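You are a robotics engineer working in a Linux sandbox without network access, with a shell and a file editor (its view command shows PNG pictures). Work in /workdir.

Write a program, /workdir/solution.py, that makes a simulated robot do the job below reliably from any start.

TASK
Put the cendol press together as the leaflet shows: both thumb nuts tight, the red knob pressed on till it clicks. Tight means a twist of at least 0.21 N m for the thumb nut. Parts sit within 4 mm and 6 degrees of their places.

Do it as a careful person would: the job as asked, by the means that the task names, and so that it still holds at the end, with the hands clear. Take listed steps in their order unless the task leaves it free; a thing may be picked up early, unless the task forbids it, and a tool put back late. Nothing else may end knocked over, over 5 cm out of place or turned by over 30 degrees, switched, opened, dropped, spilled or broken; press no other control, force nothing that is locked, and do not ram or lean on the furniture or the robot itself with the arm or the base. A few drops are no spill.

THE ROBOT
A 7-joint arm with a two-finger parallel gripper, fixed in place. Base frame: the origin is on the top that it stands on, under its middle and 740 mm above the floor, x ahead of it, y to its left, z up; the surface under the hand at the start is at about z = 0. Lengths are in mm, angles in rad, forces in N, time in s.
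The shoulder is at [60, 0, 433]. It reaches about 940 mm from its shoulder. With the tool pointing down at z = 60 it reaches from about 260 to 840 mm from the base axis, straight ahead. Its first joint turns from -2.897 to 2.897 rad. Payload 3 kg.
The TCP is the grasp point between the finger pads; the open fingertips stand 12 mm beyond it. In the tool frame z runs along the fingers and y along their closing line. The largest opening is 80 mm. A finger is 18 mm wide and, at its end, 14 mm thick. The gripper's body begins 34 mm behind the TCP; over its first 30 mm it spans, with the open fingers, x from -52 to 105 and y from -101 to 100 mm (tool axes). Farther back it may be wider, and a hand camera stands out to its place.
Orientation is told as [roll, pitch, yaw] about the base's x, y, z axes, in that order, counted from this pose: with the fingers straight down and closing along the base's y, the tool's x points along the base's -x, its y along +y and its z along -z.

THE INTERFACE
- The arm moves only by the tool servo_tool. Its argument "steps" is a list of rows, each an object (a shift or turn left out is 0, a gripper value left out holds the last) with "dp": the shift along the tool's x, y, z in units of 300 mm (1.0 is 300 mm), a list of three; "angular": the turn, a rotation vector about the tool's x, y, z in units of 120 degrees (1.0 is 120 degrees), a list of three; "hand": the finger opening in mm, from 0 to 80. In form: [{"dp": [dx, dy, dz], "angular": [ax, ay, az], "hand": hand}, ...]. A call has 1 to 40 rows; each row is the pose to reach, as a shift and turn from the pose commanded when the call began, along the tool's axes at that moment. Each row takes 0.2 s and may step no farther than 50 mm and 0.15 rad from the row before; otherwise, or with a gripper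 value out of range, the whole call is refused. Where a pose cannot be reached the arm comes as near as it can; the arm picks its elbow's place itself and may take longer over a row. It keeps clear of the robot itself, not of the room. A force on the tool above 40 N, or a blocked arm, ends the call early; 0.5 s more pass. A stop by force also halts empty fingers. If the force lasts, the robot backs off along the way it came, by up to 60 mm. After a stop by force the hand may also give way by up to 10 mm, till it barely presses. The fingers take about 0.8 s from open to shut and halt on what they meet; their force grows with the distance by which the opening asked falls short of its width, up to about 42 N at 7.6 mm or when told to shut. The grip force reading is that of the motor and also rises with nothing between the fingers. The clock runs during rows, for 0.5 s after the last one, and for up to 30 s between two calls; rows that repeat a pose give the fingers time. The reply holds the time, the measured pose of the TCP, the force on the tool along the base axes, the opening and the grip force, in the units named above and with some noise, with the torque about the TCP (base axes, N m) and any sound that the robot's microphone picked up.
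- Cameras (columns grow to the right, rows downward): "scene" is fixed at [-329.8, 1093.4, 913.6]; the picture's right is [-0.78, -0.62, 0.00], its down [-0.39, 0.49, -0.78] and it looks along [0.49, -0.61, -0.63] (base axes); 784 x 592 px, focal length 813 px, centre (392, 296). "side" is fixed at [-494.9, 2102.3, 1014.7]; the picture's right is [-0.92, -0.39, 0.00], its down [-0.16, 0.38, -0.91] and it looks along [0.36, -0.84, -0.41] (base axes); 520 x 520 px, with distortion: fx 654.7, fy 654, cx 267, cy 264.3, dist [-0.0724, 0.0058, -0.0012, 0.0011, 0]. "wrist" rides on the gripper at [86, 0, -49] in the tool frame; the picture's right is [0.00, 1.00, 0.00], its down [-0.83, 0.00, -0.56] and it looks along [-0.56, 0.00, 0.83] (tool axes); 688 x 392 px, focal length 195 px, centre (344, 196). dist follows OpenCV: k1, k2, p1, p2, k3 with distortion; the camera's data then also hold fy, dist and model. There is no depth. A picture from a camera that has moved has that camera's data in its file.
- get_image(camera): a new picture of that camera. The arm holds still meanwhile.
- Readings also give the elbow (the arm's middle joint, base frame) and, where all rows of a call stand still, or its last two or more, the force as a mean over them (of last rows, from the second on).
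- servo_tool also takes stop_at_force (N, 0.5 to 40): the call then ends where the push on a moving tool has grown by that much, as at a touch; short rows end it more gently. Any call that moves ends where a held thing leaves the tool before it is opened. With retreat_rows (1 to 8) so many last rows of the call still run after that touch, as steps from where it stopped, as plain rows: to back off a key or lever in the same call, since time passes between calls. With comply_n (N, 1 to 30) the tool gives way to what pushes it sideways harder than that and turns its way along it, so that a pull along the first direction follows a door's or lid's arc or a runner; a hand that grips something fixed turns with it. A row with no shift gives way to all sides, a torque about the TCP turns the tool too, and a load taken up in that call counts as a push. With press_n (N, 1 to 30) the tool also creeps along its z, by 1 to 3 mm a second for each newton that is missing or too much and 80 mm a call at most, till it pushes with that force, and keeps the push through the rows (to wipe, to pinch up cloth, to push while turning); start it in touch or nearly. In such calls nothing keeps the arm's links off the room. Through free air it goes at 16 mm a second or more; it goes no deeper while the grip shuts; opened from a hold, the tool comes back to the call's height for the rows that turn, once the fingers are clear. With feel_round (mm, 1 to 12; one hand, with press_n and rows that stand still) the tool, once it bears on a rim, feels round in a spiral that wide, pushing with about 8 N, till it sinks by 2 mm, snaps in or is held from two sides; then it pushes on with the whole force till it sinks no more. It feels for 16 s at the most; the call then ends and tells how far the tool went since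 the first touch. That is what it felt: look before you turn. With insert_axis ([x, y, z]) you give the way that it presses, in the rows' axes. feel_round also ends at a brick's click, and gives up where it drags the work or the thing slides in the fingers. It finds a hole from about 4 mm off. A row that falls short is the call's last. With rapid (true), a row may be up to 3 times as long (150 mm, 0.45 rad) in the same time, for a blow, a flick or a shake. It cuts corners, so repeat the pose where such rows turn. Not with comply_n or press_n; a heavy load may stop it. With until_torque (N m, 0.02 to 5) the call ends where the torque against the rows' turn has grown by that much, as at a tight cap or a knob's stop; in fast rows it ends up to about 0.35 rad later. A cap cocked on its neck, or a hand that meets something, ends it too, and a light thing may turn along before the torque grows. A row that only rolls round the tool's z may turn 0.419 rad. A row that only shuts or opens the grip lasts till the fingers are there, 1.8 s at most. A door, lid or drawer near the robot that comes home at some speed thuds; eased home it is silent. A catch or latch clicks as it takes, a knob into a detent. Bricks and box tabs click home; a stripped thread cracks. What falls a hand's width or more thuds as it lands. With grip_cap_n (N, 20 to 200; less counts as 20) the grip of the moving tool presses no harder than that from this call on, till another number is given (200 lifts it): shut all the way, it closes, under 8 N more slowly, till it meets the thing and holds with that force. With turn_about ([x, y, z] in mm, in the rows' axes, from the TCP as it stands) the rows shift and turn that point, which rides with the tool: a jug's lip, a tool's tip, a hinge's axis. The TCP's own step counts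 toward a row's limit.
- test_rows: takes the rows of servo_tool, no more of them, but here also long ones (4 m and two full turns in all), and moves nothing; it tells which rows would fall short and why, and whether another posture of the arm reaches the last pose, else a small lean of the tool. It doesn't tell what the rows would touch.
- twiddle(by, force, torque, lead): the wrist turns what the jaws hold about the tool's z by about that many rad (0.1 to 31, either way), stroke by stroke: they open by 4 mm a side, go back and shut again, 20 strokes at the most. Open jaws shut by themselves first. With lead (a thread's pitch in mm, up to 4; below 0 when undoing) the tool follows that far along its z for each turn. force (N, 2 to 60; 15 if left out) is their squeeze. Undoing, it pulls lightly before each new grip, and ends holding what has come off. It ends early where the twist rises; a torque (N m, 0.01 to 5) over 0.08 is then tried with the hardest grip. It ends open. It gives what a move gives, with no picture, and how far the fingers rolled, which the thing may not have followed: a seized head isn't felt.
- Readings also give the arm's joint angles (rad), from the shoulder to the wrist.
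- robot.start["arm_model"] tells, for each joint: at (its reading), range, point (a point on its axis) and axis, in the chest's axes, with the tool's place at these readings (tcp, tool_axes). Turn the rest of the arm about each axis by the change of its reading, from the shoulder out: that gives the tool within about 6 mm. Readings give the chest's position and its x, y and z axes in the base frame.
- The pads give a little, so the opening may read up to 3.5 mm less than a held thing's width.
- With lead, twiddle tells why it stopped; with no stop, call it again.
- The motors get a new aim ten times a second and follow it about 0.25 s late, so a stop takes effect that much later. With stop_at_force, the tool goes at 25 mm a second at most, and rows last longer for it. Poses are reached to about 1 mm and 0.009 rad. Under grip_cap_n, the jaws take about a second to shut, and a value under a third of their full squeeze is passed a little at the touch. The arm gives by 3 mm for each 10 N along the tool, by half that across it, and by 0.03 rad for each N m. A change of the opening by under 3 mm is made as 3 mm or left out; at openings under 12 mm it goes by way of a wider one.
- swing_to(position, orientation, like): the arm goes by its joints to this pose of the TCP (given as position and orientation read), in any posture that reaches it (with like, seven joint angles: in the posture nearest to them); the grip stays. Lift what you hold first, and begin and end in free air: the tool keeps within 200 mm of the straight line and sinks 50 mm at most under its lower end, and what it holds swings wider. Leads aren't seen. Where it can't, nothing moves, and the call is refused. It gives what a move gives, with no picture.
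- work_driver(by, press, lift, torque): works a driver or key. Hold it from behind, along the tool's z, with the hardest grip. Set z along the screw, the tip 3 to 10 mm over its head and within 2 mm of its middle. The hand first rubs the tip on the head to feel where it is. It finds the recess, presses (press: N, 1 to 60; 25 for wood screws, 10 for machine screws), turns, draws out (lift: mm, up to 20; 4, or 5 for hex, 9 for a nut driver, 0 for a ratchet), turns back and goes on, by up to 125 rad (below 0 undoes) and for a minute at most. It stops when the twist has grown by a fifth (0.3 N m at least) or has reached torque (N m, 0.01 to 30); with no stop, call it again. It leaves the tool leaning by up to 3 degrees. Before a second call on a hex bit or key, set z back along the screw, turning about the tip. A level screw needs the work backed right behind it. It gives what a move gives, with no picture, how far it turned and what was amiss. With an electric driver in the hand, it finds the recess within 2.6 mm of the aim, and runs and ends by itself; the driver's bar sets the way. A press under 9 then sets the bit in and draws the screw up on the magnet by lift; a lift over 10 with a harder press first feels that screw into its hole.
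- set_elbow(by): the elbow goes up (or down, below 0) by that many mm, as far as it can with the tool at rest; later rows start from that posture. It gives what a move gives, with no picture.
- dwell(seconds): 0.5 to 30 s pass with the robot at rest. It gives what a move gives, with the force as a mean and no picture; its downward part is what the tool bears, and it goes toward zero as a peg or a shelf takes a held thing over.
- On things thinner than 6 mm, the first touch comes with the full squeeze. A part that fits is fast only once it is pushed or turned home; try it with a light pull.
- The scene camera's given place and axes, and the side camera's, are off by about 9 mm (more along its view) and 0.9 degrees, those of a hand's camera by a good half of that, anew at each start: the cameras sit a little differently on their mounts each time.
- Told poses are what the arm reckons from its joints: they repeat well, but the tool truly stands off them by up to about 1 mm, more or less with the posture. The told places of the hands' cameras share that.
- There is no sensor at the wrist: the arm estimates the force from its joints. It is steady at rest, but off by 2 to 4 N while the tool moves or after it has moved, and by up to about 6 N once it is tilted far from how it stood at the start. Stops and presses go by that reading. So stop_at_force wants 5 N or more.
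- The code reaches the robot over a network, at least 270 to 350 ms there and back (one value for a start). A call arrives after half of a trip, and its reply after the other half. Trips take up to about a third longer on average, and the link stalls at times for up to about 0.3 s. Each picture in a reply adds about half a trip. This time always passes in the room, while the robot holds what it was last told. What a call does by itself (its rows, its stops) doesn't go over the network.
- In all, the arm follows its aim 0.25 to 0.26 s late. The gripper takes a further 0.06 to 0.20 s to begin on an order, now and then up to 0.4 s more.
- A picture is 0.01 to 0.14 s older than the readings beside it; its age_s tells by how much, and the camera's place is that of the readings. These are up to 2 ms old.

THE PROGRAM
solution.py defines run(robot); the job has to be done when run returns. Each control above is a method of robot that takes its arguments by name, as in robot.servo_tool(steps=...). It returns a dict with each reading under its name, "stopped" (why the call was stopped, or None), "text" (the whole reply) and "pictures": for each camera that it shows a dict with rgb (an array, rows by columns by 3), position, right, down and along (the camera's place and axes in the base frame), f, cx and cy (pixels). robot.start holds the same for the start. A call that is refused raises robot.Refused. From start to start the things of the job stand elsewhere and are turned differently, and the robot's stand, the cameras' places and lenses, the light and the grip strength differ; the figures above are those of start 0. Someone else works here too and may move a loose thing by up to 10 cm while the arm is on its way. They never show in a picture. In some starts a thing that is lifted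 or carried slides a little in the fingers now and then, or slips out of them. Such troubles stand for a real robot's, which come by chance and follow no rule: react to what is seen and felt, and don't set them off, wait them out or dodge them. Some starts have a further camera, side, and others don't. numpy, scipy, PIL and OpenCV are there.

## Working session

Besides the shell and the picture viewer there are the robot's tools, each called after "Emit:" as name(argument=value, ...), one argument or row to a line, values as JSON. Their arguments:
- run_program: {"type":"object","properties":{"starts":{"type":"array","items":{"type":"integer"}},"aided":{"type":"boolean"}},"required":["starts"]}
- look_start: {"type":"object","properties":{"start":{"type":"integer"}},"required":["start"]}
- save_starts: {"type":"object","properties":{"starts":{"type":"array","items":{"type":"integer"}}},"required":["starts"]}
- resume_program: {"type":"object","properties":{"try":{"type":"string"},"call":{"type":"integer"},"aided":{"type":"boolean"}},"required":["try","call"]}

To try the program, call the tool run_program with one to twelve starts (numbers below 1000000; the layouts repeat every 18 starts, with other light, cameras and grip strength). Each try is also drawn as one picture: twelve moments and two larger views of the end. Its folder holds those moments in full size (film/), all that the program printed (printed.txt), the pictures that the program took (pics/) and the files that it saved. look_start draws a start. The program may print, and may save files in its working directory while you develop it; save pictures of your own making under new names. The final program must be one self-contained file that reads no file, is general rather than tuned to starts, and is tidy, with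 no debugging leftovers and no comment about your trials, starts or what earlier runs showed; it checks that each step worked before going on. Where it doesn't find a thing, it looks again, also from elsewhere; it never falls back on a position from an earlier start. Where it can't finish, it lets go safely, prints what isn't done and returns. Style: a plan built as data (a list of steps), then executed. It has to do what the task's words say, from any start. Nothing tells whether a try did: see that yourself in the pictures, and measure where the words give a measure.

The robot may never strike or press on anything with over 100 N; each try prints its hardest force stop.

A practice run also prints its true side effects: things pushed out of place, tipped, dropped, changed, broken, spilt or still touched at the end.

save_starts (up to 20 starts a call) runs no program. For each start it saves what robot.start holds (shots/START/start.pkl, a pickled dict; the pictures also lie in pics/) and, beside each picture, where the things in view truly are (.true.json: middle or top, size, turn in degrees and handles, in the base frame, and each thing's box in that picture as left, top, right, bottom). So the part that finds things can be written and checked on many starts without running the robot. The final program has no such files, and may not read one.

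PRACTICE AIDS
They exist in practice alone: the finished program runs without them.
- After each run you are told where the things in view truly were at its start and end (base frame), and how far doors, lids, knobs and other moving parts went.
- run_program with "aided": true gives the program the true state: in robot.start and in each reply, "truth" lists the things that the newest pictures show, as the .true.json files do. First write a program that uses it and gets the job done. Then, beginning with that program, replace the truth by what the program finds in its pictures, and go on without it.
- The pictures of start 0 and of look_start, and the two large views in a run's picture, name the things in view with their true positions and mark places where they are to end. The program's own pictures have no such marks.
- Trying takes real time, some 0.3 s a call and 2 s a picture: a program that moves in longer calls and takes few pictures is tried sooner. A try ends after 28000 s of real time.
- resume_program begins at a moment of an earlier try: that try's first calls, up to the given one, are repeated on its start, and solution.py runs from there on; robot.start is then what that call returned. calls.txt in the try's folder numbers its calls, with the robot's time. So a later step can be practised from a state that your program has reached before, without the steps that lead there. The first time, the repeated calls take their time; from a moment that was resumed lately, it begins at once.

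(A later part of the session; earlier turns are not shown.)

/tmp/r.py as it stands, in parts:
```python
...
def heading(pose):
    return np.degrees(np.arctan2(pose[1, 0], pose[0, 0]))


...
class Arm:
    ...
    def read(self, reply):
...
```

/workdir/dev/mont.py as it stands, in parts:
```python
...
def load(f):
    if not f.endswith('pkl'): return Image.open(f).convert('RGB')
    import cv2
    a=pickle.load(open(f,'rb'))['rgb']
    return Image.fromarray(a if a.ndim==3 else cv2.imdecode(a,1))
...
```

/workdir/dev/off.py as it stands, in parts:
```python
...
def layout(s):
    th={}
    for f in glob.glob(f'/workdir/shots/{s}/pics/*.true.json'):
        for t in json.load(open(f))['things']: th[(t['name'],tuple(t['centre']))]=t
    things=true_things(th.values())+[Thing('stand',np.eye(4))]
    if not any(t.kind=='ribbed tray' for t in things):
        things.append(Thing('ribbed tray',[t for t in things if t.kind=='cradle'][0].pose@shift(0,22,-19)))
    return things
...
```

```bash
cd /workdir && cat src/c_kinematics.py src/d_arm.py dev/spy.py
```

```text
# ------------------------------------------------------------------------------- the arm's build

SHOULDER = np.array([60.0, 0.0, 433.0])
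UPPER_ARM = np.array([82.5, 0.0, 316.0])
FOREARM = np.array([-82.5, 0.0, 384.0])
WRIST_TO_TCP = np.array([-88.0, 0.0, 207.0])
JOINT_RANGE = np.array([[-2.862, 2.862], [-1.728, 1.728], [-2.862, 2.862], [0.105, 3.037],
                        [-2.862, 2.862], [-0.576, 3.124], [-3.648, 2.077]])
JOINT_EASE = np.array([0.6, 0.4, 0.6, 0.16, 0.6, 0.25, 0.5])
DOWN = turn(y=180)


def about(axis, angles):
    """Rotation matrices about y or z."""
    a, b = {"z": (0, 1), "y": (2, 0)}[axis]
    matrices = np.tile(np.eye(3), np.shape(angles) + (1, 1))
    matrices[..., a, a] = matrices[..., b, b] = np.cos(angles)
    matrices[..., b, a] = np.sin(angles)
    matrices[..., a, b] = -np.sin(angles)
    return matrices


def forward(joints):
    """The tool's pose, and spheres (centre, radius) that cover the forearm and the wrist."""
    upper = about("z", joints[0]) @ about("y", joints[1]) @ about("z", joints[2])
    fore = upper @ about("y", joints[3])
    last = fore @ about("z", joints[4]) @ about("y", joints[5])
    wrist = SHOULDER + upper @ UPPER_ARM + fore @ FOREARM
    pose = shift(*(wrist + last @ WRIST_TO_TCP))
    pose[:3, :3] = last @ about("z", joints[6])
    spheres = [[*(wrist - back * fore[:, 2] + side * last[:, 1]), radius]
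               for back, side, radius in ((0, 0, 58), (0, 70, 55), (70, 80, 45), (140, 60, 45),
                                          (210, 20, 58), (0, -70, 55), (70, -80, 45))]
    spheres += [[*apply(pose, (0, 0, -back)), 54] for back in (165, 205, 245)]
    return pose, np.array(spheres)


def postures(pose):
    """Joint angles that reach a pose, with the strain of each, the easiest first."""
    q7 = np.tile(np.linspace(*JOINT_RANGE[6], 240), 2)
    branch = np.repeat([1, -1], 240)
    last = pose[:3, :3] @ about("z", -q7)
    span = pose[:3, 3] - last @ WRIST_TO_TCP - SHOULDER
    a, b = length(UPPER_ARM), length(FOREARM)
    kink = np.arctan2(UPPER_ARM[0], UPPER_ARM[2]) - np.arctan2(FOREARM[0], FOREARM[2])
    with np.errstate(invalid="ignore"):
        q4 = kink + np.arccos((length(span) ** 2 - a * a - b * b) / (2 * a * b))
        in_fore = about("y", -q4) @ UPPER_ARM + FOREARM
        in_last = np.einsum("nji,nj->ni", last, span)
        q6 = (branch * np.arccos(in_fore[:, 2] / np.hypot(in_last[:, 0], in_last[:, 2]))
              - np.arctan2(in_last[:, 0], in_last[:, 2]))
    bent = np.einsum("nij,nj->ni", about("y", q6), in_last)
    q5 = wrap(np.arctan2(0, in_fore[:, 0]) - np.arctan2(bent[:, 1], bent[:, 0]), 2 * np.pi)
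    upper = last @ about("y", -q6) @ about("z", -q5) @ about("y", -q4)
    found = []
    for sign in (1, -1):
        found.append(np.c_[np.arctan2(sign * upper[:, 1, 2], sign * upper[:, 0, 2]),
                           sign * np.arccos(np.clip(upper[:, 2, 2], -1, 1)),
                           np.arctan2(sign * upper[:, 2, 1], -sign * upper[:, 2, 0]),
                           q4, q5, wrap(q6, 2 * np.pi), q7])
    joints = np.vstack(found)
    sideways = np.tile(upper @ UPPER_ARM @ unit(np.cross(UP, pose[:3, 3] - SHOULDER)), 2)
    room = np.minimum(joints - JOINT_RANGE[:, 0], JOINT_RANGE[:, 1] - joints)
    strain = (4 * (np.maximum(1 - room / JOINT_EASE, 0) ** 2).sum(1) + (sideways / 90) ** 2
              + 0.1 * joints[:, 2] ** 2 + 0.15 * joints[:, 4] ** 2)
    raised = np.tile((upper @ UPPER_ARM)[:, 2], 2) > -40
    good = np.flatnonzero((room > 0.02).all(1) & raised & (abs(sideways) < 190))
    good = good[np.argsort(strain[good])]
    return joints[good], strain[good]


def easiest_posture(poses):
    """The posture at the first pose from which the arm best passes through the others."""
    start, strain = (values[:40] for values in postures(poses[0]))
    at = start
    for pose in poses[1:]:
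        joints, later = postures(pose)
        if not len(joints) or not len(at):
            return None, np.inf
        change = (at[:, None] - joints) * (0.3, 1, 0.3, 0, 1, 0, 1)
        cost = later + 2 * (change ** 2).sum(-1)
        at, strain = joints[cost.argmin(1)], np.maximum(strain, cost.min(1))
    return (start[strain.argmin()], strain.min()) if len(start) else (None, np.inf)


@lru_cache(maxsize=None)
def hand_solids(opening):
    """The hand with its camera and fingers, in the tool's axes."""
    solids = [Box((-21, 21), (-102, 102), (-34, -50)), Box((-25, 25), (-104, 104), (-50, -72)),
              Box((-31, 31), (-102, 102), (-72, -112)), Box((-48, 48), (-98, 98), (-112, -150)),
              Box((-56, -22), (-18, 18), (-43, -85)),
              Box((0, 66), (-5, 5), (-5, 5), shift(31, 0, -97) @ turn(y=-23)),
              Box((-13, 13), (-13, 13), (-13, 13), shift(98, 0, -67) @ turn(y=-34))]
    for side in (-1, 1):
        face = side * opening / 2
        solids += [Box((-9, 9), (face, face + side * 14), (12, -6)),
                   Box((-10, 10), (face + side * 9, face + side * 20), (-6, -14)),
                   Box((-11, 11), (face + side * 13, face + side * 26), (-14, -34))]
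    return solids


@lru_cache(maxsize=None)
def hand_skin(opening):
    return np.vstack([solid.skin(5 if solid.half.max() < 40 else 8 if solid.pose[2, 3] > -70 else 14)
                      for solid in hand_solids(opening)])


# ------------------------------------------------------------------------------ moving the arm

class Arm:
    """The robot's controls, taking poses in the base frame."""

    def __init__(self, robot):
        self.robot = robot
        self.read(robot.start)
        self.aim = self.pose
        self.opening = round(self.width)

    def read(self, reply):
        self.reply = reply
        self.pose = shift(*reply["position"]) @ DOWN
        self.pose[:3, :3] = (Rotation.from_euler("xyz", reply["orientation"]).as_matrix()
                             @ self.pose[:3, :3])
        self.joints = np.array(reply["joint angles"])
        self.force = np.array(reply.get("mean force", reply["ft_force"]))
        self.width = reply["width"]

    def follow(self, poses, **options):
        """Run one call through the poses; true if it got to the last one."""
        steps = [inverse(self.aim) @ pose for pose in poses]
        self.read(self.robot.servo_tool(steps=[
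            {"dp": (step[:3, 3] / 300).tolist(), "hand": float(self.opening),
             "angular": (rotation_vector(step) / np.radians(120)).tolist()}
            for step in steps], **options))
        self.fell_short = "out of reach" in self.reply["text"]
        done = not self.reply["stopped"] and not self.fell_short
        if done:
            self.aim = poses[-1]
        elif "on the row's line" in (self.reply["stopped"] or ""):
            row = min(int(re.search(r"row (\d+)", self.reply["stopped"])[1]), len(poses))
            before, after = ([self.aim] + list(poses))[row - 1:row + 1]
            way = unit(after[:3, 3] - before[:3, 3])
            self.aim = shift(*(way * (way @ (self.pose - after)[:3, 3]))) @ after
        else:
            self.aim = self.pose
        return done

    def line(self, goal, pace=25.0, turning=0.12):
        """Poses from the present aim to the goal, at most `pace` mm apart."""
        step = inverse(self.aim) @ goal
        spin = rotation_vector(step)
        count = int(max(length(step[:3, 3]) / pace, length(spin) / turning)) + 1
        return [self.aim @ nudge(np.r_[step[:3, 3], np.degrees(spin)] * (i + 1) / count)
                for i in range(count)]

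    def move(self, goal, pace=25.0, turning=0.12, **options):
        poses = self.line(goal, pace, turning)
        return all(self.follow(poses[i:i + 40], **options) for i in range(0, len(poses), 40))

    def set_fingers(self, opening, **options):
        self.opening = int(round(opening))
        self.follow([self.aim], **options)

    def swing(self, joints):
        pose = forward(joints)[0]
        angles = Rotation.from_matrix((pose @ DOWN)[:3, :3]).as_euler("xyz")
        self.read(self.robot.swing_to(position=pose[:3, 3].tolist(), orientation=angles.tolist(),
                                      like=joints.tolist()))
        self.aim = self.pose if self.reply["stopped"] else pose
        return not self.reply["stopped"]

    def settle(self, goal, points, within=0.35, tries=6):
        """Correct the aim until points that ride with the tool are level with where `goal` puts them."""
        for _ in range(tries):
            error = apply(goal, points) - apply(self.pose, points)
            if length(error[:, :2]).max() < within:
                break
            middle = apply(self.pose, points).mean(0)
            spin = np.degrees(rotation_vector(goal @ inverse(self.pose)))[2] * (len(points) > 1)
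            self.follow([shift(*(middle + 0.7 * error.mean(0))) @ turn(z=0.6 * spin)
                         @ shift(*-middle) @ self.aim])



# ---- development wrapper
import pickle as _pk, time as _time
np.set_printoptions(precision=2,suppress=True,linewidth=200)
NAMES={'press base':'base','enamel bowl':'bowl','cradle plate':'cradle','yoke bar':'yoke','sieve cup':'sieve','barrel lid':'lid','thumb nut':'nut','palm knob':'knob','cendol press leaflet':'leaflet','draining tray':'blue tray'}
class Spy:
    STD=('t','position','orientation','ft_force','moment','width','grasp_force','joint angles','elbow','chest position','chest axes','stopped','text','pictures','truth','arm_model',"joints allow a turn about the tool's z of",'stops so far','taken')
    def __init__(s,r):
        s.r=r; s.start=r.start; s.Refused=r.Refused; s.n=0; s.np=0; s.last=r.start; s.truth=r.start.get('truth'); s.log=open('log.txt','w',buffering=1); s.tag=''; s.extra={}
        import builtins
        def pr(*a,**k): builtins.print(*a,**k); builtins.print('>>',*a,file=s.log)
        globals()['print']=pr; globals()['SPY']=s
    def note(s,*a):
        import builtins; builtins.print('##',*a,file=s.log)
    def __getattr__(s,name):
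        def call(**k):
            try: rep=getattr(s.r,name)(**k)
            except s.r.Refused as e:
                s.log.write(f'REFUSED {name} {e}\n'); raise
            s.n+=1
            kk={a:b for a,b in k.items() if a not in('steps','position','orientation','like')}
            if name=='get_image':
                s.truth=rep.get('truth')
                pc=rep['pictures'][k['camera']]
                _pk.dump(dict(pc,rgb=cv2.imencode('.png',pc['rgb'])[1],reading={a:b for a,b in s.last.items() if a!='pictures'},truth=s.truth,**s.extra),open(f'{s.n:03d}_{s.tag}.pkl','wb'))
                s.log.write(f'{s.n} picture {s.tag}\n')
            elif 'position' in rep:
                s.last=rep
                ex={a:b for a,b in rep.items() if a not in s.STD and not a.startswith('stopped')}
                s.log.write(f"{s.n} t{rep['t']} {name[:5]}{len(k.get('steps',[])) or ''} {kk or ''} p{rep['position']} o{rep['orientation']} F{rep['ft_force']} M{rep['moment']} w{rep['width']}/{rep['grasp_force']} q{np.round(rep['joint angles'],2).tolist()} {(rep['stopped'] or '')[:60].replace('the force on the tool changed by as much as','force')} {ex or ''}\n".replace(', ',','))
            else: s.log.write(f"{s.n} {name} {rep['text']}\n")
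            return rep
        return call
def true_things(truth):
    return [Thing(NAMES.get(t['name'],t['name']),shift(t['centre'][0],t['centre'][1],t['foot_top_z'][0])@turn(z=t['yaw'])) for t in truth or [] if NAMES.get(t['name'],t['name']) in SOLIDS]
```

```bash
cd /workdir && cat dev/exp1.py dev/off.py dev/lg.sh dev/mont.py; tail -80 solution.py
```

```text
def tool(yaw=0,tilt=0,roll=0): return turn(z=yaw)@DOWN@turn(y=tilt)@turn(x=roll)
GR={'bowl':[(shift(0,49.5,38)@tool(0,0,r),3,24) for r in (13,)],
 'cradle':[(shift(0,0,7)@tool(40),-8,4)],
 'spacer':[(shift(0,0,71)@tool(0,15),20,40)],
 'sieve':[(shift(0,0,21.5)@tool(),58,76)],
 'barrel':[(shift(0,0,53)@tool(),48,70)],
 'plunger':[(shift(0,0,128)@tool(0,20),8,34)],
 'lid':[(shift(2,0,17.5)@tool(0,42),54,74)],
 'yoke':[(shift(37,0,9)@tool(),28,50)],
 'nut':[(shift(0,0,17)@tool(),29,44)],
 'knob':[(shift(0,0,24)@tool(),40,60)]}
def station(poses,things,opening,w=None):
    q,s=easiest_posture(poses)
    if q is None: return None,np.inf
    c=min(clearance(apply(p,hand_skin(opening)),things) for p in poses)
    if w and w>0: c=min(c,clearance(apply(poses[-1],hand_skin(w)),things))
    sp=forward(q)[1]
    c2=clearance(sp[:,:3],things,sp[:,3])
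    if c<1 or c2<5: return None,np.inf
    return q,s+8/c
def travel(arm,q,things):
    def via(q):
        p=forward(q)[0].copy(); r=p[:2,3]-SHOULDER[:2]; p[:2,3]=SHOULDER[:2]+unit(r)*np.clip(length(r),380,520); p[2,3]=max(p[2,3],330)
        J,s=postures(p); return J[np.argmin(s+((J-q)**2).sum(1))]
    for t in (via(arm.joints),via(q),q):
        a=arm.joints; n=int(abs(t-a).max()/1.5)+1
        try:
            for i in range(n): arm.swing(a+(t-a)*(i+1)/n)
        except SPY.Refused:
            print('refused',a,t,i,n); a=arm.joints
            for i in range(5):
                try: arm.swing(a+(t-a)*(i+1)/5)
                except SPY.Refused: print('again',i)
    SPY.note('swing err',arm.joints-q)
def pic(tag,cam='wrist'):
    SPY.tag=tag; SPY.get_image(camera=cam)
def tr(kind):
    return [{k:v for k,v in t.items() if k not in('size','name')} for t in SPY.truth if NAMES.get(t['name'],t['name'])==kind]
PL=[('bowl',0,18,200),('cradle',0,70,178),('spacer',76,78,178),('spacer',-76,78,178),('sieve',0,71,78),('barrel',0,82,92),('plunger',0,82,142),('lid',0,136,230)]
def setup(robot):
    import json,glob
    robot=Spy(robot); arm=Arm(robot)
    th={}
    for f in glob.glob(f'/workdir/shots/{START}/pics/*.true.json'):
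        for t in json.load(open(f))['things']: th[(t['name'],tuple(t['centre']))]=t
    things=true_things(th.values())+[Thing('stand',np.eye(4))]
    if not any(t.kind=='ribbed tray' for t in things): things.append(Thing('ribbed tray',[t for t in things if t.kind=='cradle'][0].pose@shift(0,22,-19)))
    return robot,arm,things
def transfer(robot,arm,things,kind,x,z,entry,release=True):
        base=[t for t in things if t.kind=='base'][0]
        pic('scene','scene')
        th=[t for t in things if t.kind==kind and t.seat is None][0]
        c=[t for t in true_things(SPY.truth) if t.kind==kind]
        if c and min(apart(t.pose,th.pose) for t in c)<105: th.pose=min(c,key=lambda t:apart(t.pose,th.pose)).pose
        oth=[t for t in things if t is not th]
        G,w,op=GR[kind][0]
        yaws=(0,180) if kind in('cradle','yoke') else range(0,360,10)
        best=min(((*station([shift(z=h)@th.pose@turn(z=y)@G for h in (70,0)],oth,op,w),y) for y in yaws),key=lambda a:a[1])
        P=th.pose@turn(z=best[2])@G
        seat=base.pose@shift(x,0,z); low=0
        top=max(entry+12,190 if kind!='plunger' else 0)-z
        b2=min(((*station([shift(z=h)@seat@turn(z=y)@G for h in (top,low)],oth,min(80,w+12)),y) for y in yaws),key=lambda a:a[1])
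        S=seat@turn(z=b2[2])@G
        print(kind,'pick',best,'place',b2)
        SPY.extra=dict(kind=kind,G=G)
        arm.set_fingers(op)
        J,s=postures(shift(z=130)@P); travel(arm,J[np.argmin(((J-best[0])**2).sum(1))],oth)
        arm.move(shift(z=60)@P); pic(kind+'_pre')
        arm.move(shift(z=20)@P,10); arm.move(P,4,stop_at_force=8); arm.settle(P,[[0,0,0]]); pic(kind+'_at')
        arm.set_fingers(30 if kind=='cradle' else 0); pic(kind+'_shut'); SPY.note(tr(kind))
        arm.move(shift(z=30)@P,8); arm.move(shift(z=130)@P,20); pic(kind+'_up'); SPY.note(tr(kind))
        travel(arm,b2[0],oth); pic(kind+'_over'); SPY.note(tr(kind),'seat',seat[:3,3])
        H=shift(z=(entry+4-z) if kind!='bowl' else 12)@S
        pts=apply(inverse(G),[[0,0,0]] if len(yaws)>2 else [[76,0,0],[-76,0,0]])
        arm.move(H,5,stop_at_force=10); arm.settle(H,pts); pic(kind+'_hover'); SPY.note(tr(kind))
        A=arm.aim; c=shift(*seat[:3,3]); rng=np.random.default_rng(1); e=np.zeros(3); a=0
        if kind in('cradle','yoke'):
            t=[t for t in true_things(SPY.truth) if t.kind==kind][0]; e=seat[:3,3]-t.pose[:3,3]; a=wrap(heading(seat)-heading(t.pose),180)
        for i in range(14):
            r=rng.normal(size=3)*(0.7,0.7,0.4)*(i>0)
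            B=c@shift(.7*e[0]+r[0],.7*e[1]+r[1])@turn(z=.7*a+r[2])@inverse(c)@A
            B[2,3]=arm.aim[2,3]+(4 if i else 0); arm.move(B,5)
            ok=arm.move(shift(z=max(-26,S[2,3]-4-B[2,3]))@B,1,stop_at_force=13)
            if ok and arm.aim[2,3]>S[2,3]: ok=arm.move(shift(z=S[2,3]-4-arm.aim[2,3])@arm.aim,2,stop_at_force=13)
            SPY.note('peck',r,(arm.pose@inverse(G))[2,3])
            if (arm.pose@inverse(G))[2,3]<z+2: break
            pic(kind+'_stuck'); SPY.note(tr(kind))
        SPY.note('foot z',(arm.pose@inverse(G))[2,3])
        pic(kind+'_down'); SPY.note(tr(kind))
        if not release: return th,G,S
        if (arm.pose@inverse(G))[2,3]>z+low+4: print('STUCK'); return
        arm.set_fingers(min(80,w+12)); arm.move(shift(z=40)@arm.aim,10); pic(kind+'_done'); print(tr(kind),tr('base'))
        arm.move(shift(z=top)@S,15)
        th.pose=seat; th.seat=seat
        return True

def pull(robot,arm,things):
    y=[t for t in things if t.kind=='yoke'][0]; tray=[t for t in things if t.kind=='ribbed tray'][0]
    P=tray.pose@shift(0,-95-14-8,38.5)@tool(90,60)
    print('hook clearance',clearance(apply(P,hand_skin(60)),things))
    arm.set_fingers(60)
    A=tray.pose@shift(0,40,60)@inverse(tray.pose)@P
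    q,s=easiest_posture([shift(z=80)@A,A,P]); travel(arm,q,things)
    arm.move(A); pic('yoke_pre'); arm.move(shift(z=14)@P,8,stop_at_force=10); pic('yoke_above'); arm.move(P,3,stop_at_force=8); pic('yoke_hook')
    arm.move(tray.pose@shift(0,92,0)@inverse(tray.pose)@P,4,stop_at_force=12); pic('yoke_pulled'); print(tr('yoke'),tr('ribbed tray'))
    arm.move(shift(z=100)@arm.aim,15); pic('yoke_left')
    y.pose=[t for t in true_things(SPY.truth) if t.kind=='yoke'][0].pose
def refresh(things):
    pic('scene','scene'); new=true_things(SPY.truth); kinds={t.kind for t in new}
    things[:]=[t for t in things if t.kind not in kinds]+new
    for t in things:
        if t.pose[2,3]>60 or t.kind=='bowl' and t.pose[2,3]>15: t.seat=t.pose
import json,glob
def layout(s):
    th={}
    for f in glob.glob(f'/workdir/shots/{s}/pics/*.true.json'):
        for t in json.load(open(f))['things']: th[(t['name'],tuple(t['centre']))]=t
    things=true_things(th.values())+[Thing('stand',np.eye(4))]
    if not any(t.kind=='ribbed tray' for t in things):
        things.append(Thing('ribbed tray',[t for t in things if t.kind=='cradle'][0].pose@shift(0,22,-19)))
    return things
def one(things,k): return [t for t in things if t.kind==k][0]
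#!/bin/bash
# lg.sh run from to
sed -n "/$2/,/${3:-NEVER}/p" runs/$1*/log.txt | grep -v " picture" | sed 's/q\[[^]]*\] //; s/{.stop_at_force.: \([0-9]*\)}/s\1/; s/force was asked.*//; s/{.mean force.*//' | cut -c1-${4:-170}
import sys,pickle,glob,numpy as np
from PIL import Image,ImageDraw
def load(f):
    if not f.endswith('pkl'): return Image.open(f).convert('RGB')
    import cv2
    a=pickle.load(open(f,'rb'))['rgb']
    return Image.fromarray(a if a.ndim==3 else cv2.imdecode(a,1))
def mont(files,out,cols=2,scale=1.0,crop=None):
    ims=[]
    for f in files:
        im=load(f)
        if crop: im=im.crop(crop)
        im=im.resize((int(im.width*scale),int(im.height*scale)),Image.BICUBIC)
        ImageDraw.Draw(im).text((3,3),'/'.join(f.split('/')[-2:]),fill=(255,255,0)); ims.append(im)
    w=max(i.width for i in ims);h=max(i.height for i in ims)
    W=Image.new('RGB',(w*cols,h*((len(ims)+cols-1)//cols)))
    for i,im in enumerate(ims): W.paste(im,((i%cols)*w,(i//cols)*h))
    W.save(out)
if __name__=='__main__':
    a=sys.argv[1:]; crop=None
    if a[0].startswith('crop='): crop=tuple(map(int,a.pop(0)[5:].split(',')))
    mont(a[3:],a[0],int(a[1]),float(a[2]),crop)
    for f in glob.glob(f'/workdir/shots/{START}/pics/*.true.json'):
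        for t in json.load(open(f))['things']: th[(t['name'],tuple(t['centre']))]=t
    things=true_things(th.values())+[Thing('stand',np.eye(4))]
    if not any(t.kind=='ribbed tray' for t in things): things.append(Thing('ribbed tray',[t for t in things if t.kind=='cradle'][0].pose@shift(0,22,-19)))
    return robot,arm,things
def transfer(robot,arm,things,kind,x,z,entry,release=True):
        base=[t for t in things if t.kind=='base'][0]
        pic('scene','scene')
        th=[t for t in things if t.kind==kind and t.seat is None][0]
        c=[t for t in true_things(SPY.truth) if t.kind==kind]
        if c and min(apart(t.pose,th.pose) for t in c)<105: th.pose=min(c,key=lambda t:apart(t.pose,th.pose)).pose
        oth=[t for t in things if t is not th]
        G,w,op=GR[kind][0]
        yaws=(0,180) if kind in('cradle','yoke') else range(0,360,10)
        best=min(((*station([shift(z=h)@th.pose@turn(z=y)@G for h in (70,0)],oth,op,w),y) for y in yaws),key=lambda a:a[1])
        P=th.pose@turn(z=best[2])@G
        seat=base.pose@shift(x,0,z); low=0
        top=max(entry+12,190 if kind!='plunger' else 0)-z
        b2=min(((*station([shift(z=h)@seat@turn(z=y)@G for h in (top,low)],oth,min(80,w+12)),y) for y in yaws),key=lambda a:a[1])
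        S=seat@turn(z=b2[2])@G
        print(kind,'pick',best,'place',b2)
        SPY.extra=dict(kind=kind,G=G)
        arm.set_fingers(op)
        J,s=postures(shift(z=130)@P); travel(arm,J[np.argmin(((J-best[0])**2).sum(1))],oth)
        arm.move(shift(z=60)@P); pic(kind+'_pre')
        arm.move(shift(z=20)@P,10); arm.move(P,4,stop_at_force=8); arm.settle(P,[[0,0,0]]); pic(kind+'_at')
        arm.set_fingers(30 if kind=='cradle' else 0); pic(kind+'_shut'); SPY.note(tr(kind))
        arm.move(shift(z=30)@P,8); arm.move(shift(z=130)@P,20); pic(kind+'_up'); SPY.note(tr(kind))
        travel(arm,b2[0],oth); pic(kind+'_over'); SPY.note(tr(kind),'seat',seat[:3,3])
        H=shift(z=(entry+4-z) if kind!='bowl' else 12)@S
        pts=apply(inverse(G),[[0,0,0]] if len(yaws)>2 else [[76,0,0],[-76,0,0]])
        arm.move(H,5,stop_at_force=10); arm.settle(H,pts); pic(kind+'_hover'); SPY.note(tr(kind))
        A=arm.aim; c=shift(*seat[:3,3]); rng=np.random.default_rng(1); e=np.zeros(3); a=0
        if kind in('cradle','yoke'):
            t=[t for t in true_things(SPY.truth) if t.kind==kind][0]; e=seat[:3,3]-t.pose[:3,3]; a=wrap(heading(seat)-heading(t.pose),180)
        for i in range(14):
            r=rng.normal(size=3)*(0.7,0.7,0.4)*(i>0)
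            B=c@shift(.7*e[0]+r[0],.7*e[1]+r[1])@turn(z=.7*a+r[2])@inverse(c)@A
            B[2,3]=arm.aim[2,3]+(4 if i else 0); arm.move(B,5)
            ok=arm.move(shift(z=max(-26,S[2,3]-4-B[2,3]))@B,1,stop_at_force=13)
            if ok and arm.aim[2,3]>S[2,3]: ok=arm.move(shift(z=S[2,3]-4-arm.aim[2,3])@arm.aim,2,stop_at_force=13)
            SPY.note('peck',r,(arm.pose@inverse(G))[2,3])
            if (arm.pose@inverse(G))[2,3]<z+2: break
            pic(kind+'_stuck'); SPY.note(tr(kind))
        SPY.note('foot z',(arm.pose@inverse(G))[2,3])
        pic(kind+'_down'); SPY.note(tr(kind))
        if not release: return th,G,S
        if (arm.pose@inverse(G))[2,3]>z+low+4: print('STUCK'); return
        arm.set_fingers(min(80,w+12)); arm.move(shift(z=40)@arm.aim,10); pic(kind+'_done'); print(tr(kind),tr('base'))
        arm.move(shift(z=top)@S,15)
        th.pose=seat; th.seat=seat
        return True

def pull(robot,arm,things):
    y=[t for t in things if t.kind=='yoke'][0]; tray=[t for t in things if t.kind=='ribbed tray'][0]
    P=tray.pose@shift(0,-95-14-8,38.5)@tool(90,60)
    print('hook clearance',clearance(apply(P,hand_skin(60)),things))
    arm.set_fingers(60)
    A=tray.pose@shift(0,40,60)@inverse(tray.pose)@P
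    q,s=easiest_posture([shift(z=80)@A,A,P]); travel(arm,q,things)
    arm.move(A); pic('yoke_pre'); arm.move(shift(z=14)@P,8,stop_at_force=10); pic('yoke_above'); arm.move(P,3,stop_at_force=8); pic('yoke_hook')
    arm.move(tray.pose@shift(0,92,0)@inverse(tray.pose)@P,4,stop_at_force=12); pic('yoke_pulled'); print(tr('yoke'),tr('ribbed tray'))
    arm.move(shift(z=100)@arm.aim,15); pic('yoke_left')
    y.pose=[t for t in true_things(SPY.truth) if t.kind=='yoke'][0].pose
def refresh(things):
    pic('scene','scene'); new=true_things(SPY.truth); kinds={t.kind for t in new}
    things[:]=[t for t in things if t.kind not in kinds]+new
    for t in things:
        if t.pose[2,3]>60 or t.kind=='bowl' and t.pose[2,3]>15: t.seat=t.pose
START=16
def run(robot):
    robot,arm,things=setup(robot); refresh(things)
    arm.set_fingers(44); arm.move(shift(z=50)@arm.aim)
    GR['knob']=[(shift(0,0,24)@tool(0,15),40,60)]
    th,G,S=transfer(robot,arm,things,'knob',0,233,230,release=False)
    def st(tag): pic(tag); t=tr('knob')[0]; print(tag,t['centre'],t['tilt'],t['foot_top_z'],round((arm.pose@inverse(G))[2,3],1),arm.force,arm.width,arm.reply.get('heard',''),(arm.reply['stopped'] or '')[:50])
    for i in range(22):
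        arm.move(shift(z=-1)@arm.aim); st(str(i))
        if arm.force[2]>30: break
    arm.set_fingers(56); st('open'); arm.move(shift(z=40)@arm.aim); st('off')
```

View /workdir/start0/pics/000_scene.png

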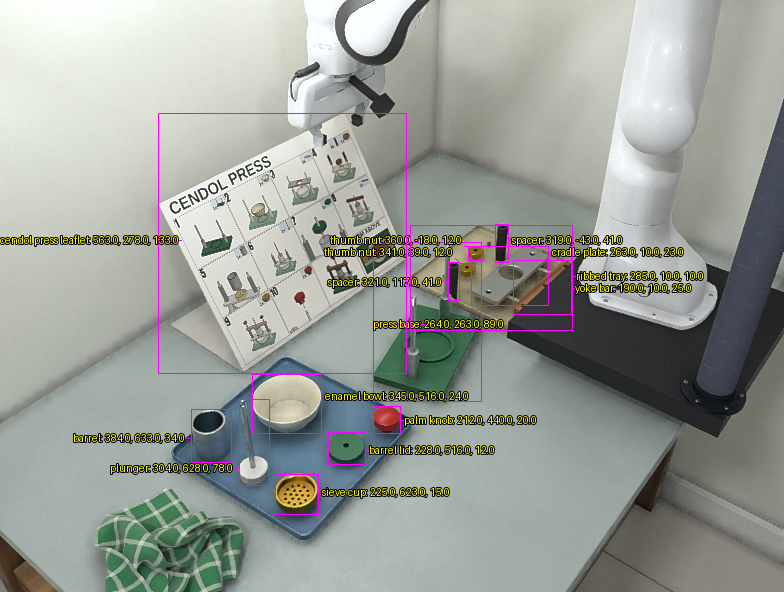

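```bash
cd /workdir && cat > /tmp/l.py <<'E'
import glob
for f in sorted(glob.glob('/workdir/src/[a-d]_*.py'))+['/workdir/dev/spy.py','/workdir/dev/off.py']: exec(open(f).read())
import pickle
for s in range(18):
    th=layout(s)
    st=pickle.load(open(f'/workdir/shots/{s}/start.pkl','rb'))
    print(s,st['position'],list(st['pictures']))
    print('   ',' '.join(f"{t.kind}({t.pose[0,3]:.0f},{t.pose[1,3]:.0f},{t.pose[2,3]:.0f}"+(f",{heading(t.pose):.0f}°" if t.kind in('base','cradle','yoke','leaflet','ribbed tray','blue tray') else '')+')' for t in sorted(th,key=lambda t:t.kind) if t.kind!='stand'))
E
python3 /tmp/l.py; cat shots/0/pics/000_scene.true.json | head -c 2500; ls runs/016*; du -sh runs; df -h . | tail -1
```

```text
0 [513.2, 189.2, 311.6] ['scene', 'wrist', 'side']
    barrel(384,633,4) base(264,263,0,-74°) bowl(345,516,4) cradle(263,10,19,-90°) knob(212,440,4) leaflet(563,278,0,-91°) lid(228,516,4) nut(341,39,4) nut(360,-18,4) plunger(304,628,4) ribbed tray(285,10,0,-90°) sieve(225,623,4) spacer(321,117,4) spacer(319,-43,4) yoke(190,10,19,-90°)
1 [-71.9, 464.4, 356.8] ['scene', 'wrist', 'side']
    barrel(380,669,4) base(319,336,0,-168°) bowl(360,526,4) cradle(272,58,19,-91°) knob(267,489,4) lid(223,580,4) nut(349,156,4) nut(369,28,4) plunger(300,666,4) ribbed tray(294,58,0,-91°) sieve(220,662,4) spacer(230,199,0) spacer(368,-19,4) yoke(199,59,19,-91°)
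2 [513.8, -17.2, 351.7] ['scene', 'wrist', 'side']
    barrel(631,97,4) base(329,-115,0,-76°) blue tray(513,104,0,-138°) bowl(528,10,4) cradle(125,-252,19,-137°) knob(402,105,4) leaflet(462,-313,0,-133°) lid(463,160,4) nut(212,-303,4) nut(172,-342,4) plunger(577,156,4) ribbed tray(140,-268,0,-137°) sieve(523,215,4) spacer(246,-271,4) spacer(137,-374,4) yoke(75,-199,19,-137°)
3 [125.2, 437.0, 255.0] ['scene', 'wrist', 'side']
    barrel(383,524,4) base(309,169,0,-112°) blue tray(296,444,0,-91°) bowl(355,382,4) cradle(263,-90,19,-90°) knob(210,363,4) lid(221,445,4) nut(360,-62,4) nut(360,-118,4) plunger(315,491,4) ribbed tray(285,-90,0,-90°) sieve(223,527,4) spacer(321,-4,4) spacer(339,-178,4) yoke(190,-90,19,-90°)
4 [518.8, 211.3, 334.4] ['scene', 'wrist', 'side']
    barrel(370,617,4) base(263,277,0,-95°) bowl(345,475,4) cradle(258,20,19,-93°) knob(231,466,4) leaflet(546,273,0,-88°) lid(210,535,4) nut(356,43,4) nut(331,-11,4) plunger(290,617,4) ribbed tray(280,19,0,-93°) sieve(210,617,4) spacer(332,95,4) spacer(337,-73,4) yoke(185,24,19,-93°)
5 [468.8, 124.1, 289.5] ['scene', 'wrist', 'side']
    barrel(399,606,4) base(260,256,0,-87°) bowl(344,497,4) cradle(263,10,19,-90°) knob(221,429,4) leaflet(567,321,0,-90°) lid(225,525,4) nut(360,38,4) nut(341,-15,4) plunger(319,613,4) ribbed tray(285,10,0,-90°) sieve(239,620,4) spacer(360,107,4) spacer(360,-65,4) yoke(190,10,19,-90°)
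6 [431.4, 219.9, 342.4] ['scene', 'wrist', 'side']
    barrel(627,104,4) base(337,-97,0,-7°) blue tray(509,106,0,-135°) bowl(554,32,4) cradle(122,-250,19,-135°) knob(398,101,4) lid(456,159,4) nut(211,-298,4) nut(148,-332,4) plunger(571,160,4) ribbed tray(138,-266,0,-135°) sieve(514,217,4) spacer(226,-239,4) spacer(114,-369,4) yoke(71,-198,19,-135°)
7 [452.8, -136.1, 256.7] ['scene', 'wrist', 'side']
    barrel(700,161,4) base(437,-8,0,-52°) blue tray(583,176,0,-141°) bowl(555,100,4) cradle(193,-179,19,-135°) knob(438,178,4) leaflet(530,-251,0,-136°) lid(536,235,4) nut(281,-228,4) nut(242,-267,4) plunger(636,208,4) ribbed tray(209,-194,0,-135°) sieve(600,286,4) spacer(234,-216,4) spacer(271,-73,0) yoke(141,-127,19,-135°)
8 [444.4, 150.2, 298.4] ['scene', 'wrist', 'side']
    barrel(377,635,4) base(289,264,0,-88°) bowl(356,492,4) cradle(261,11,19,-87°) knob(258,457,4) leaflet(545,252,0,-90°) lid(241,547,4) nut(356,44,4) nut(359,-12,4) plunger(297,632,4) ribbed tray(283,12,0,-87°) sieve(217,630,4) spacer(328,111,4) spacer(362,-58,4) yoke(188,7,19,-87°)
9 [86.0, 459.8, 325.7] ['scene', 'wrist', 'side']
    barrel(397,508,4) base(317,180,0,178°) blue tray(307,432,0,-94°) bowl(362,344,4) cradle(259,-63,19,-88°) knob(227,355,4) lid(240,424,4) nut(355,-32,4) nut(357,-88,4) plunger(317,513,4) ribbed tray(281,-62,0,-88°) sieve(237,519,4) spacer(325,33,4) spacer(322,-135,4) yoke(186,-66,19,-88°)
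10 [182.5, 464.8, 298.2] ['scene', 'wrist', 'side']
    barrel(370,717,4) base(278,385,0,9°) blue tray(285,635,0,-90°) bowl(333,596,4) cradle(263,110,19,-90°) knob(210,553,4) leaflet(557,432,0,-89°) lid(200,615,4) nut(335,129,4) nut(329,33,4) plunger(301,731,4) ribbed tray(285,110,0,-90°) sieve(195,695,4) spacer(321,242,0) spacer(324,180,4) yoke(190,110,19,-90°)
11 [516.7, 215.2, 253.4] ['scene', 'wrist', 'side']
    barrel(377,530,4) base(293,179,0,-169°) blue tray(293,448,0,-90°) bowl(334,360,4) cradle(263,-90,19,-90°) knob(218,366,4) leaflet(553,200,0,-88°) lid(218,448,4) nut(360,-62,4) nut(360,-118,4) plunger(290,488,4) ribbed tray(285,-90,0,-90°) sieve(217,530,4) spacer(320,-177,4) spacer(319,-130,4) yoke(190,-90,19,-90°)
12 [13.0, 397.6, 348.1] ['scene', 'wrist', 'side']
    barrel(391,678,4) base(319,330,0,29°) bowl(354,546,4) cradle(256,56,19,-87°) knob(228,511,4) lid(237,586,4) nut(331,82,4) nut(354,33,4) plunger(307,663,4) ribbed tray(278,57,0,-87°) sieve(209,674,4) spacer(328,147,4) spacer(357,-14,4) yoke(183,52,19,-87°)
13 [-11.2, 402.4, 354.7] ['scene', 'wrist', 'side']
    barrel(379,669,4) base(264,324,0,-97°) bowl(355,526,4) cradle(260,71,19,-88°) knob(240,494,4) lid(220,585,4) nut(356,103,4) nut(358,47,4) plunger(299,668,4) ribbed tray(282,72,0,-88°) sieve(217,683,4) spacer(346,164,4) spacer(347,-9,4) yoke(187,69,19,-88°)
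14 [59.3, 544.0, 290.8] ['scene', 'wrist', 'side']
    barrel(386,558,4) base(321,208,0,20°) blue tray(290,491,0,-99°) bowl(316,462,4) cradle(257,-45,19,-83°) knob(207,344,0) lid(216,502,4) nut(349,-5,4) nut(357,-60,4) plunger(307,571,4) ribbed tray(279,-42,0,-83°) sieve(221,573,4) spacer(343,42,4) spacer(363,-107,4) yoke(184,-54,19,-83°)
15 [520.8, 108.2, 249.6] ['scene', 'wrist', 'side']
    barrel(627,104,4) base(347,-103,0,58°) blue tray(509,106,0,-135°) bowl(509,21,4) cradle(126,-249,19,-135°) knob(371,116,4) leaflet(510,-259,0,-132°) lid(456,159,4) nut(214,-299,4) nut(174,-338,4) plunger(535,134,4) ribbed tray(142,-265,0,-135°) sieve(514,217,4) spacer(247,-266,4) spacer(140,-371,4) yoke(74,-197,19,-135°)
16 [259.7, 409.9, 314.9] ['scene', 'wrist', 'side']
    barrel(370,617,4) base(303,274,0,169°) blue tray(285,535,0,-90°) bowl(345,475,4) cradle(263,10,19,-90°) knob(307,563,4) leaflet(543,352,0,-90°) lid(186,449,4) nut(360,38,4) nut(360,-18,4) plunger(290,617,4) ribbed tray(285,10,0,-90°) sieve(210,617,4) spacer(360,85,4) spacer(360,-65,4) yoke(190,10,19,-90°)
17 [483.7, 35.9, 301.4] ['scene', 'wrist', 'side']
    barrel(715,178,4) base(383,-16,0,-136°) blue tray(598,171,0,-130°) bowl(604,86,4) cradle(193,-179,19,-135°) knob(498,106,4) leaflet(582,-221,0,-135°) lid(566,190,4) nut(266,-214,4) nut(242,-267,4) plunger(655,230,4) ribbed tray(209,-195,0,-135°) sieve(594,282,4) spacer(330,-176,4) spacer(178,-274,4) yoke(141,-127,19,-135°)
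{"time_s": 0.0, "things": [{"name": "press base", "centre": [264.0, 263.0, 89.0], "size": [200.0, 120.0, 178.0], "yaw": -74.0, "tilt": 0, "foot_top_z": [0.0, 178.0], "box": [373, 242, 481, 401]}, {"name": "enamel bowl", "centre": [345.0, 516.0, 24.0], "size": [104.0, 101.0, 41.0], "yaw": 147.0, "tilt": 0, "foot_top_z": [4.0, 45.0], "box": [252, 374, 321, 433]}, {"name": "spacer", "centre": [321.0, 117.0, 41.0], "size": [20.0, 20.0, 74.0], "yaw": 26.0, "tilt": 0, "foot_top_z": [4.0, 78.0], "box": [448, 262, 459, 300]}, {"name": "spacer", "centre": [319.0, -43.0, 41.0], "size": [20.0, 20.0, 74.0], "yaw": -59.0, "tilt": 0, "foot_top_z": [4.0, 78.0], "box": [495, 224, 508, 262]}, {"name": "cradle plate", "centre": [263.0, 10.0, 23.0], "size": [184.0, 58.0, 8.0], "yaw": -90.0, "tilt": 0, "foot_top_z": [19.0, 27.0], "box": [471, 246, 548, 305]}, {"name": "yoke bar", "centre": [190.0, 10.0, 25.0], "size": [184.0, 28.0, 12.0], "yaw": -90.0, "tilt": 0, "foot_top_z": [19.0, 31.0], "box": [513, 260, 571, 314]}, {"name": "sieve cup", "centre": [225.0, 623.0, 15.0], "size": [58.0, 58.0, 21.0], "yaw": -86.0, "tilt": 0, "foot_top_z": [4.0, 25.0], "box": [275, 474, 318, 514]}, {"name": "barrel", "centre": [384.0, 633.0, 34.0], "size": [49.0, 48.0, 60.0], "yaw": -86.0, "tilt": 0, "foot_top_z": [4.0, 64.0], "box": [191, 409, 231, 462]}, {"name": "plunger", "centre": [304.0, 628.0, 78.0], "size": [41.0, 41.0, 148.0], "yaw": -86.0, "tilt": 0, "foot_top_z": [4.0, 152.0], "box": [239, 399, 269, 485]}, {"name": "barrel lid", "centre": [228.0, 516.0, 12.0], "size": [54.0, 51.0, 16.0], "yaw": -73.0, "tilt": 0, "foot_top_z": [4.0, 20.0], "box": [328, 432, 365, 464]}, {"name": "thumb nut", "centre": [341.0, 39.0, 12.0], "size": [30.0, 29.0, 16.0], "yaw": 89.0, "tilt": 0, "foot_top_z": [4.0, 20.0],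 "box": [459, 263, 475, 277]}, {"name": "thumb nut", "centre": [360.0, -18.0, 12.0], "size": [30.0, 29.0, 16.0], "yaw": -90.0, "tilt": 0, "foot_top_z": [4.0, 20.0], "box": [468, 246, 483, 260]}, {"name": "palm knob", "centre": [212.0, 440.0, 20.0], "size": [40.0, 40.0, 31.0], "yaw": 16.0, "tilt": 0, "foot_top_z": [4.0, 35.0], "box": [373, 406, 400, 433]}, {"name": "cendol press leaflet", "centre": [563.0, 278.0, 133.0], "size": [420.0, 193.0, 265.0], "yaw": -91.0, "tilt": 0, "foot_top_z": [0.0, 265.0], "box": [158, 113, 406, 373]}, {"name": "ribbed tray", "centre": [285.0, 10.0, 10.0], "size": [240.0, 260.0, 19.0], "yaw": -90.0, "tilt": 0, "foot_top_z": [0.0, 19.0], "box": [410, 225, 572, 3001_scene.pkl
007_yoke_pre.pkl
009_yoke_above.pkl
011_yoke_hook.pkl
013_yoke_pulled.pkl
015_yoke_left.pkl
016_scene.pkl
023_yoke_pre.pkl
027_yoke_at.pkl
029_yoke_shut.pkl
032_yoke_up.pkl
041_yoke_over.pkl
049_yoke_hover.pkl
053_yoke_stuck.pkl
056_yoke_stuck.pkl
059_yoke_stuck.pkl
062_yoke_stuck.pkl
065_yoke_stuck.pkl
068_yoke_stuck.pkl
071_yoke_down.pkl
074_yoke_done.pkl
076_scene.pkl
082_nut_pre.pkl
085_nut_at.pkl
087_nut_shut.pkl
090_nut_up.pkl
094_nut_over.pkl
096_nut_hover.pkl
099_nut_down.pkl
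calls.txt
film
film.png
log.txt
pics
printed.txt
solution.py
518M	runs
/dev/vda        252G  2.0G   80G   3% /
```

```bash
cd /workdir && ls runs/007* runs/009* runs/011* runs/012* runs/013* runs/006* runs/003* runs/004* | tr '\n' ' ' | fold -w 4000 | head -c 7000; python3 dev/mont.py v/a.png 2 1 shots/{0,1,7,14,16,6}/pics/000_wrist.png
```

```text
runs/003_start7: 000_wrist_cal.pkl 001_wrist_cal.pkl 002_wrist_cal.pkl 003_wrist_cal.pkl 004_wrist_cal.pkl 005_wrist_cal.pkl 006_wrist_cal.pkl 007_wrist_f60.pkl 008_wrist_f40.pkl 009_wrist_f20.pkl 010_wrist_f0.pkl 011_wrist_f80.pkl 012_wrist_cal.pkl 013_wrist_cal.pkl 014_wrist_cal.pkl 015_wrist_nut.pkl 016_wrist_nut.pkl 017_wrist_plate.pkl 018_wrist_yoke.pkl 019_wrist_base.pkl 020_wrist_rod.pkl 021_wrist_rod.pkl 022_wrist_rod.pkl 023_wrist_knob.pkl 024_wrist_knob.pkl 025_wrist_lid.pkl 026_wrist_lid.pkl 027_wrist_sieve.pkl 028_wrist_sieve.pkl 029_wrist_barrel.pkl 030_wrist_plunger.pkl 031_wrist_bowl.pkl cal.npy calls.txt film film.png pics printed.txt solution.py  runs/004_start14: 000_scene_h0.pkl 001_scene_h90.pkl 002_scene_h180.pkl 003_scene_h270.pkl 004_wrist_cal.pkl 005_wrist_cal.pkl 006_wrist_cal.pkl 007_wrist_cal.pkl 008_wrist_cal.pkl 009_wrist_cal.pkl cal.npy calls.txt film film.png pics printed.txt solution.py  runs/006_start7: 007_a.pkl 015_pre.pkl 017_at.pkl 019_open.pkl 021_up.pkl 023_up2.pkl 025_up3.pkl 028_up4.pkl 031_down.pkl 033_up5.pkl calls.txt film film.png log.txt pics printed.txt solution.py  runs/007_start16: 001_scene.pkl 007_bowl_pre.pkl 010_bowl_at.pkl 012_bowl_shut.pkl 015_bowl_up.pkl 019_bowl_over.pkl 021_bowl_hover.pkl 024_bowl_down.pkl 027_bowl_done.pkl 029_scene.pkl 038_cradle_pre.pkl 041_cradle_at.pkl 043_cradle_shut.pkl 046_cradle_up.pkl 051_cradle_over.pkl 059_cradle_hover.pkl 061_cradle_down.pkl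 calls.txt film film.png log.txt pics printed.txt solution.py  runs/009_start16: 001_scene.pkl 007_bowl_pre.pkl 010_bowl_at.pkl 012_bowl_shut.pkl 015_bowl_up.pkl 019_bowl_over.pkl 021_bowl_hover.pkl 024_bowl_down.pkl 027_bowl_done.pkl 029_scene.pkl 038_cradle_pre.pkl 041_cradle_at.pkl 043_cradle_shut.pkl 046_cradle_up.pkl 051_cradle_over.pkl 053_cradle_hover.pkl 056_cradle_stuck.pkl 059_cradle_stuck.pkl 062_cradle_stuck.pkl 065_cradle_stuck.pkl 068_cradle_stuck.pkl 071_cradle_stuck.pkl 074_cradle_stuck.pkl 077_cradle_stuck.pkl 080_cradle_stuck.pkl 083_cradle_stuck.pkl 086_cradle_stuck.pkl 089_cradle_stuck.pkl 092_cradle_stuck.pkl 096_cradle_stuck.pkl 097_cradle_down.pkl 100_cradle_done.pkl 102_scene.pkl 109_spacer_pre.pkl 112_spacer_at.pkl 114_spacer_shut.pkl 117_spacer_up.pkl 121_spacer_over.pkl 129_spacer_hover.pkl 133_spacer_stuck.pkl 136_spacer_stuck.pkl 139_spacer_stuck.pkl 142_spacer_stuck.pkl 145_spacer_stuck.pkl 148_spacer_stuck.pkl 151_spacer_stuck.pkl 154_spacer_stuck.pkl 157_spacer_stuck.pkl 160_spacer_stuck.pkl 163_spacer_stuck.pkl 166_spacer_stuck.pkl 169_spacer_stuck.pkl 172_spacer_stuck.pkl 173_spacer_down.pkl 176_spacer_done.pkl 178_scene.pkl 184_spacer_pre.pkl 187_spacer_at.pkl 189_spacer_shut.pkl 192_spacer_up.pkl 196_spacer_over.pkl 198_spacer_hover.pkl 202_spacer_stuck.pkl 205_spacer_stuck.pkl 208_spacer_stuck.pkl 211_spacer_stuck.pkl 214_spacer_stuck.pkl 217_spacer_down.pkl 220_spacer_done.pkl 222_scene.pkl 228_sieve_pre.pkl 232_sieve_at.pkl 234_sieve_shut.pkl 237_sieve_up.pkl 241_sieve_over.pkl 243_sieve_hover.pkl 246_sieve_down.pkl 249_sieve_done.pkl 251_scene.pkl 258_barrel_pre.pkl 267_barrel_at.pkl 269_barrel_shut.pkl 272_barrel_up.pkl 278_barrel_over.pkl 286_barrel_hover.pkl 289_barrel_stuck.pkl 292_barrel_stuck.pkl 295_barrel_stuck.pkl 298_barrel_stuck.pkl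 301_barrel_stuck.pkl 304_barrel_stuck.pkl 307_barrel_stuck.pkl 310_barrel_stuck.pkl 313_barrel_stuck.pkl 316_barrel_stuck.pkl 319_barrel_stuck.pkl 322_barrel_stuck.pkl 325_barrel_stuck.pkl 328_barrel_stuck.pkl 329_barrel_down.pkl 332_barrel_done.pkl 334_scene.pkl 341_plunger_pre.pkl 344_plunger_at.pkl 346_plunger_shut.pkl 349_plunger_up.pkl 353_plunger_over.pkl 355_plunger_hover.pkl 358_plunger_stuck.pkl 361_plunger_stuck.pkl 364_plunger_stuck.pkl 367_plunger_stuck.pkl 370_plunger_stuck.pkl 373_plunger_stuck.pkl 376_plunger_stuck.pkl 379_plunger_stuck.pkl 382_plunger_stuck.pkl 385_plunger_stuck.pkl 388_plunger_stuck.pkl 391_plunger_stuck.pkl 394_plunger_stuck.pkl 397_plunger_stuck.pkl 398_plunger_down.pkl calls.txt film film.
png log.txt pics printed.txt solution.py  runs/011_start16: 001_scene.pkl 007_bowl_pre.pkl 010_bowl_at.pkl 012_bowl_shut.pkl 015_bowl_up.pkl 019_bowl_over.pkl 021_bowl_hover.pkl 024_bowl_down.pkl 027_bowl_done.pkl 029_scene.pkl 038_cradle_pre.pkl 041_cradle_at.pkl 043_cradle_shut.pkl 046_cradle_up.pkl 051_cradle_over.pkl 058_cradle_hover.pkl 063_cradle_down.pkl 066_cradle_done.pkl 068_scene.pkl 075_spacer_pre.pkl 078_spacer_at.pkl 080_spacer_shut.pkl 083_spacer_up.pkl 087_spacer_over.pkl 089_spacer_hover.pkl 094_spacer_down.pkl 097_spacer_done.pkl 099_scene.pkl 105_spacer_pre.pkl 108_spacer_at.pkl 110_spacer_shut.pkl 113_spacer_up.pkl 117_spacer_over.pkl 120_spacer_hover.pkl 125_spacer_down.pkl 128_spacer_done.pkl 130_scene.pkl 136_sieve_pre.pkl 140_sieve_at.pkl 142_sieve_shut.pkl 145_sieve_up.pkl 149_sieve_over.pkl 151_sieve_hover.pkl 154_sieve_down.pkl 157_sieve_done.pkl 159_scene.pkl 166_barrel_pre.pkl 169_barrel_at.pkl 171_barrel_shut.pkl 174_barrel_up.pkl 180_barrel_over.pkl 182_barrel_hover.pkl 185_barrel_down.pkl 188_barrel_done.pkl 190_scene.pkl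 197_plunger_pre.pkl 206_plunger_at.pkl 208_plunger_shut.pkl 211_plunger_up.pkl 215_plunger_over.pkl 217_plunger_hover.pkl 221_plunger_down.pkl 224_plunger_done.pkl 226_scene.pkl 232_lid_pre.pkl 235_lid_at.pkl 237_lid_shut.pkl 240_lid_up.pkl 244_lid_over.pkl 247_lid_hover.pkl 250_lid_stuck.pkl 253_lid_stuck.pkl 256_lid_stuck.pkl 259_lid_stuck.pkl 262_lid_stuck.pkl 266_lid_down.pkl 269_lid_done.pkl 276_yoke_pre.pkl 278_yoke_above.pkl 280_yoke_hook.pkl 282_yoke_pulled.pkl 284_yoke_left.pkl 285_scene.pkl calls.txt film film.png log.txt pics printed.txt solution.py  runs/012_start16: 001_scene.pkl 007_bowl_pre.pkl 010_bowl_at.pkl 012_bowl_shut.pkl 015_bowl_up.pkl 019_bowl_over.pkl 022_bowl_hover.pkl 025_bowl_down.pkl 028_bowl_done.pkl 030_scene.pkl 039_cradle_pre.pkl 042_cradle_at.pkl 044_cradle_shut.pkl 047_cradle_up.pkl 052_cradle_over.pkl 054_cradle_hover.pkl 059_cradle_down.pkl 062_cradle_done.pkl 064_scene.pkl 071_spacer_pre.pkl 076_spacer_at.pkl 078_spacer_shut.pkl 081_spacer_up.pkl 085_spacer_over.pkl 092_spacer_hover.pkl 097_spacer_down.pkl 100_spacer_done.pkl 102_scene.pkl 108_spacer_pre.pkl 111_spacer_at.pkl 113_spacer_shut.pkl 116_spacer_up.pkl 120_spacer_over.pkl 128_spacer_hover.pkl 133_spacer_down.pkl 136_spacer_done.pkl 138_scene.pkl 144_sieve_pre.pkl 147_sieve_at.pkl 149_sieve_shut.pkl 152_sieve_up.pkl 156_sieve_over.pkl 164_sieve_hover.pkl 167_sieve_down.pkl 170_sieve_done.pkl 172_scene.pkl 179_barrel_pre.pkl 182_barrel_at.pkl 184_barrel_shut.pkl 187_barrel_up.pkl 193_barrel_over.pkl 195_barrel_hover.pkl 198_barrel_down.pkl 201_barrel_done.pkl 203_scene.pkl 210_plunger_pre.pkl 213_plunger_at.pkl 215_plunger_shut.pkl 218_plunger_up.pkl 222_plunger_over.pkl 230_plunger_hover.pkl 234_plunger_down.pkl 237_plunger_done.pkl 239_scene.pkl calls.txt film film.png log.txt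 pics printed.txt solution.py  runs/013_start16: 001_scene.pkl 002_scene.pkl 008_lid_pre.pkl 017_lid_at.pkl 019_lid_shut.pkl
```

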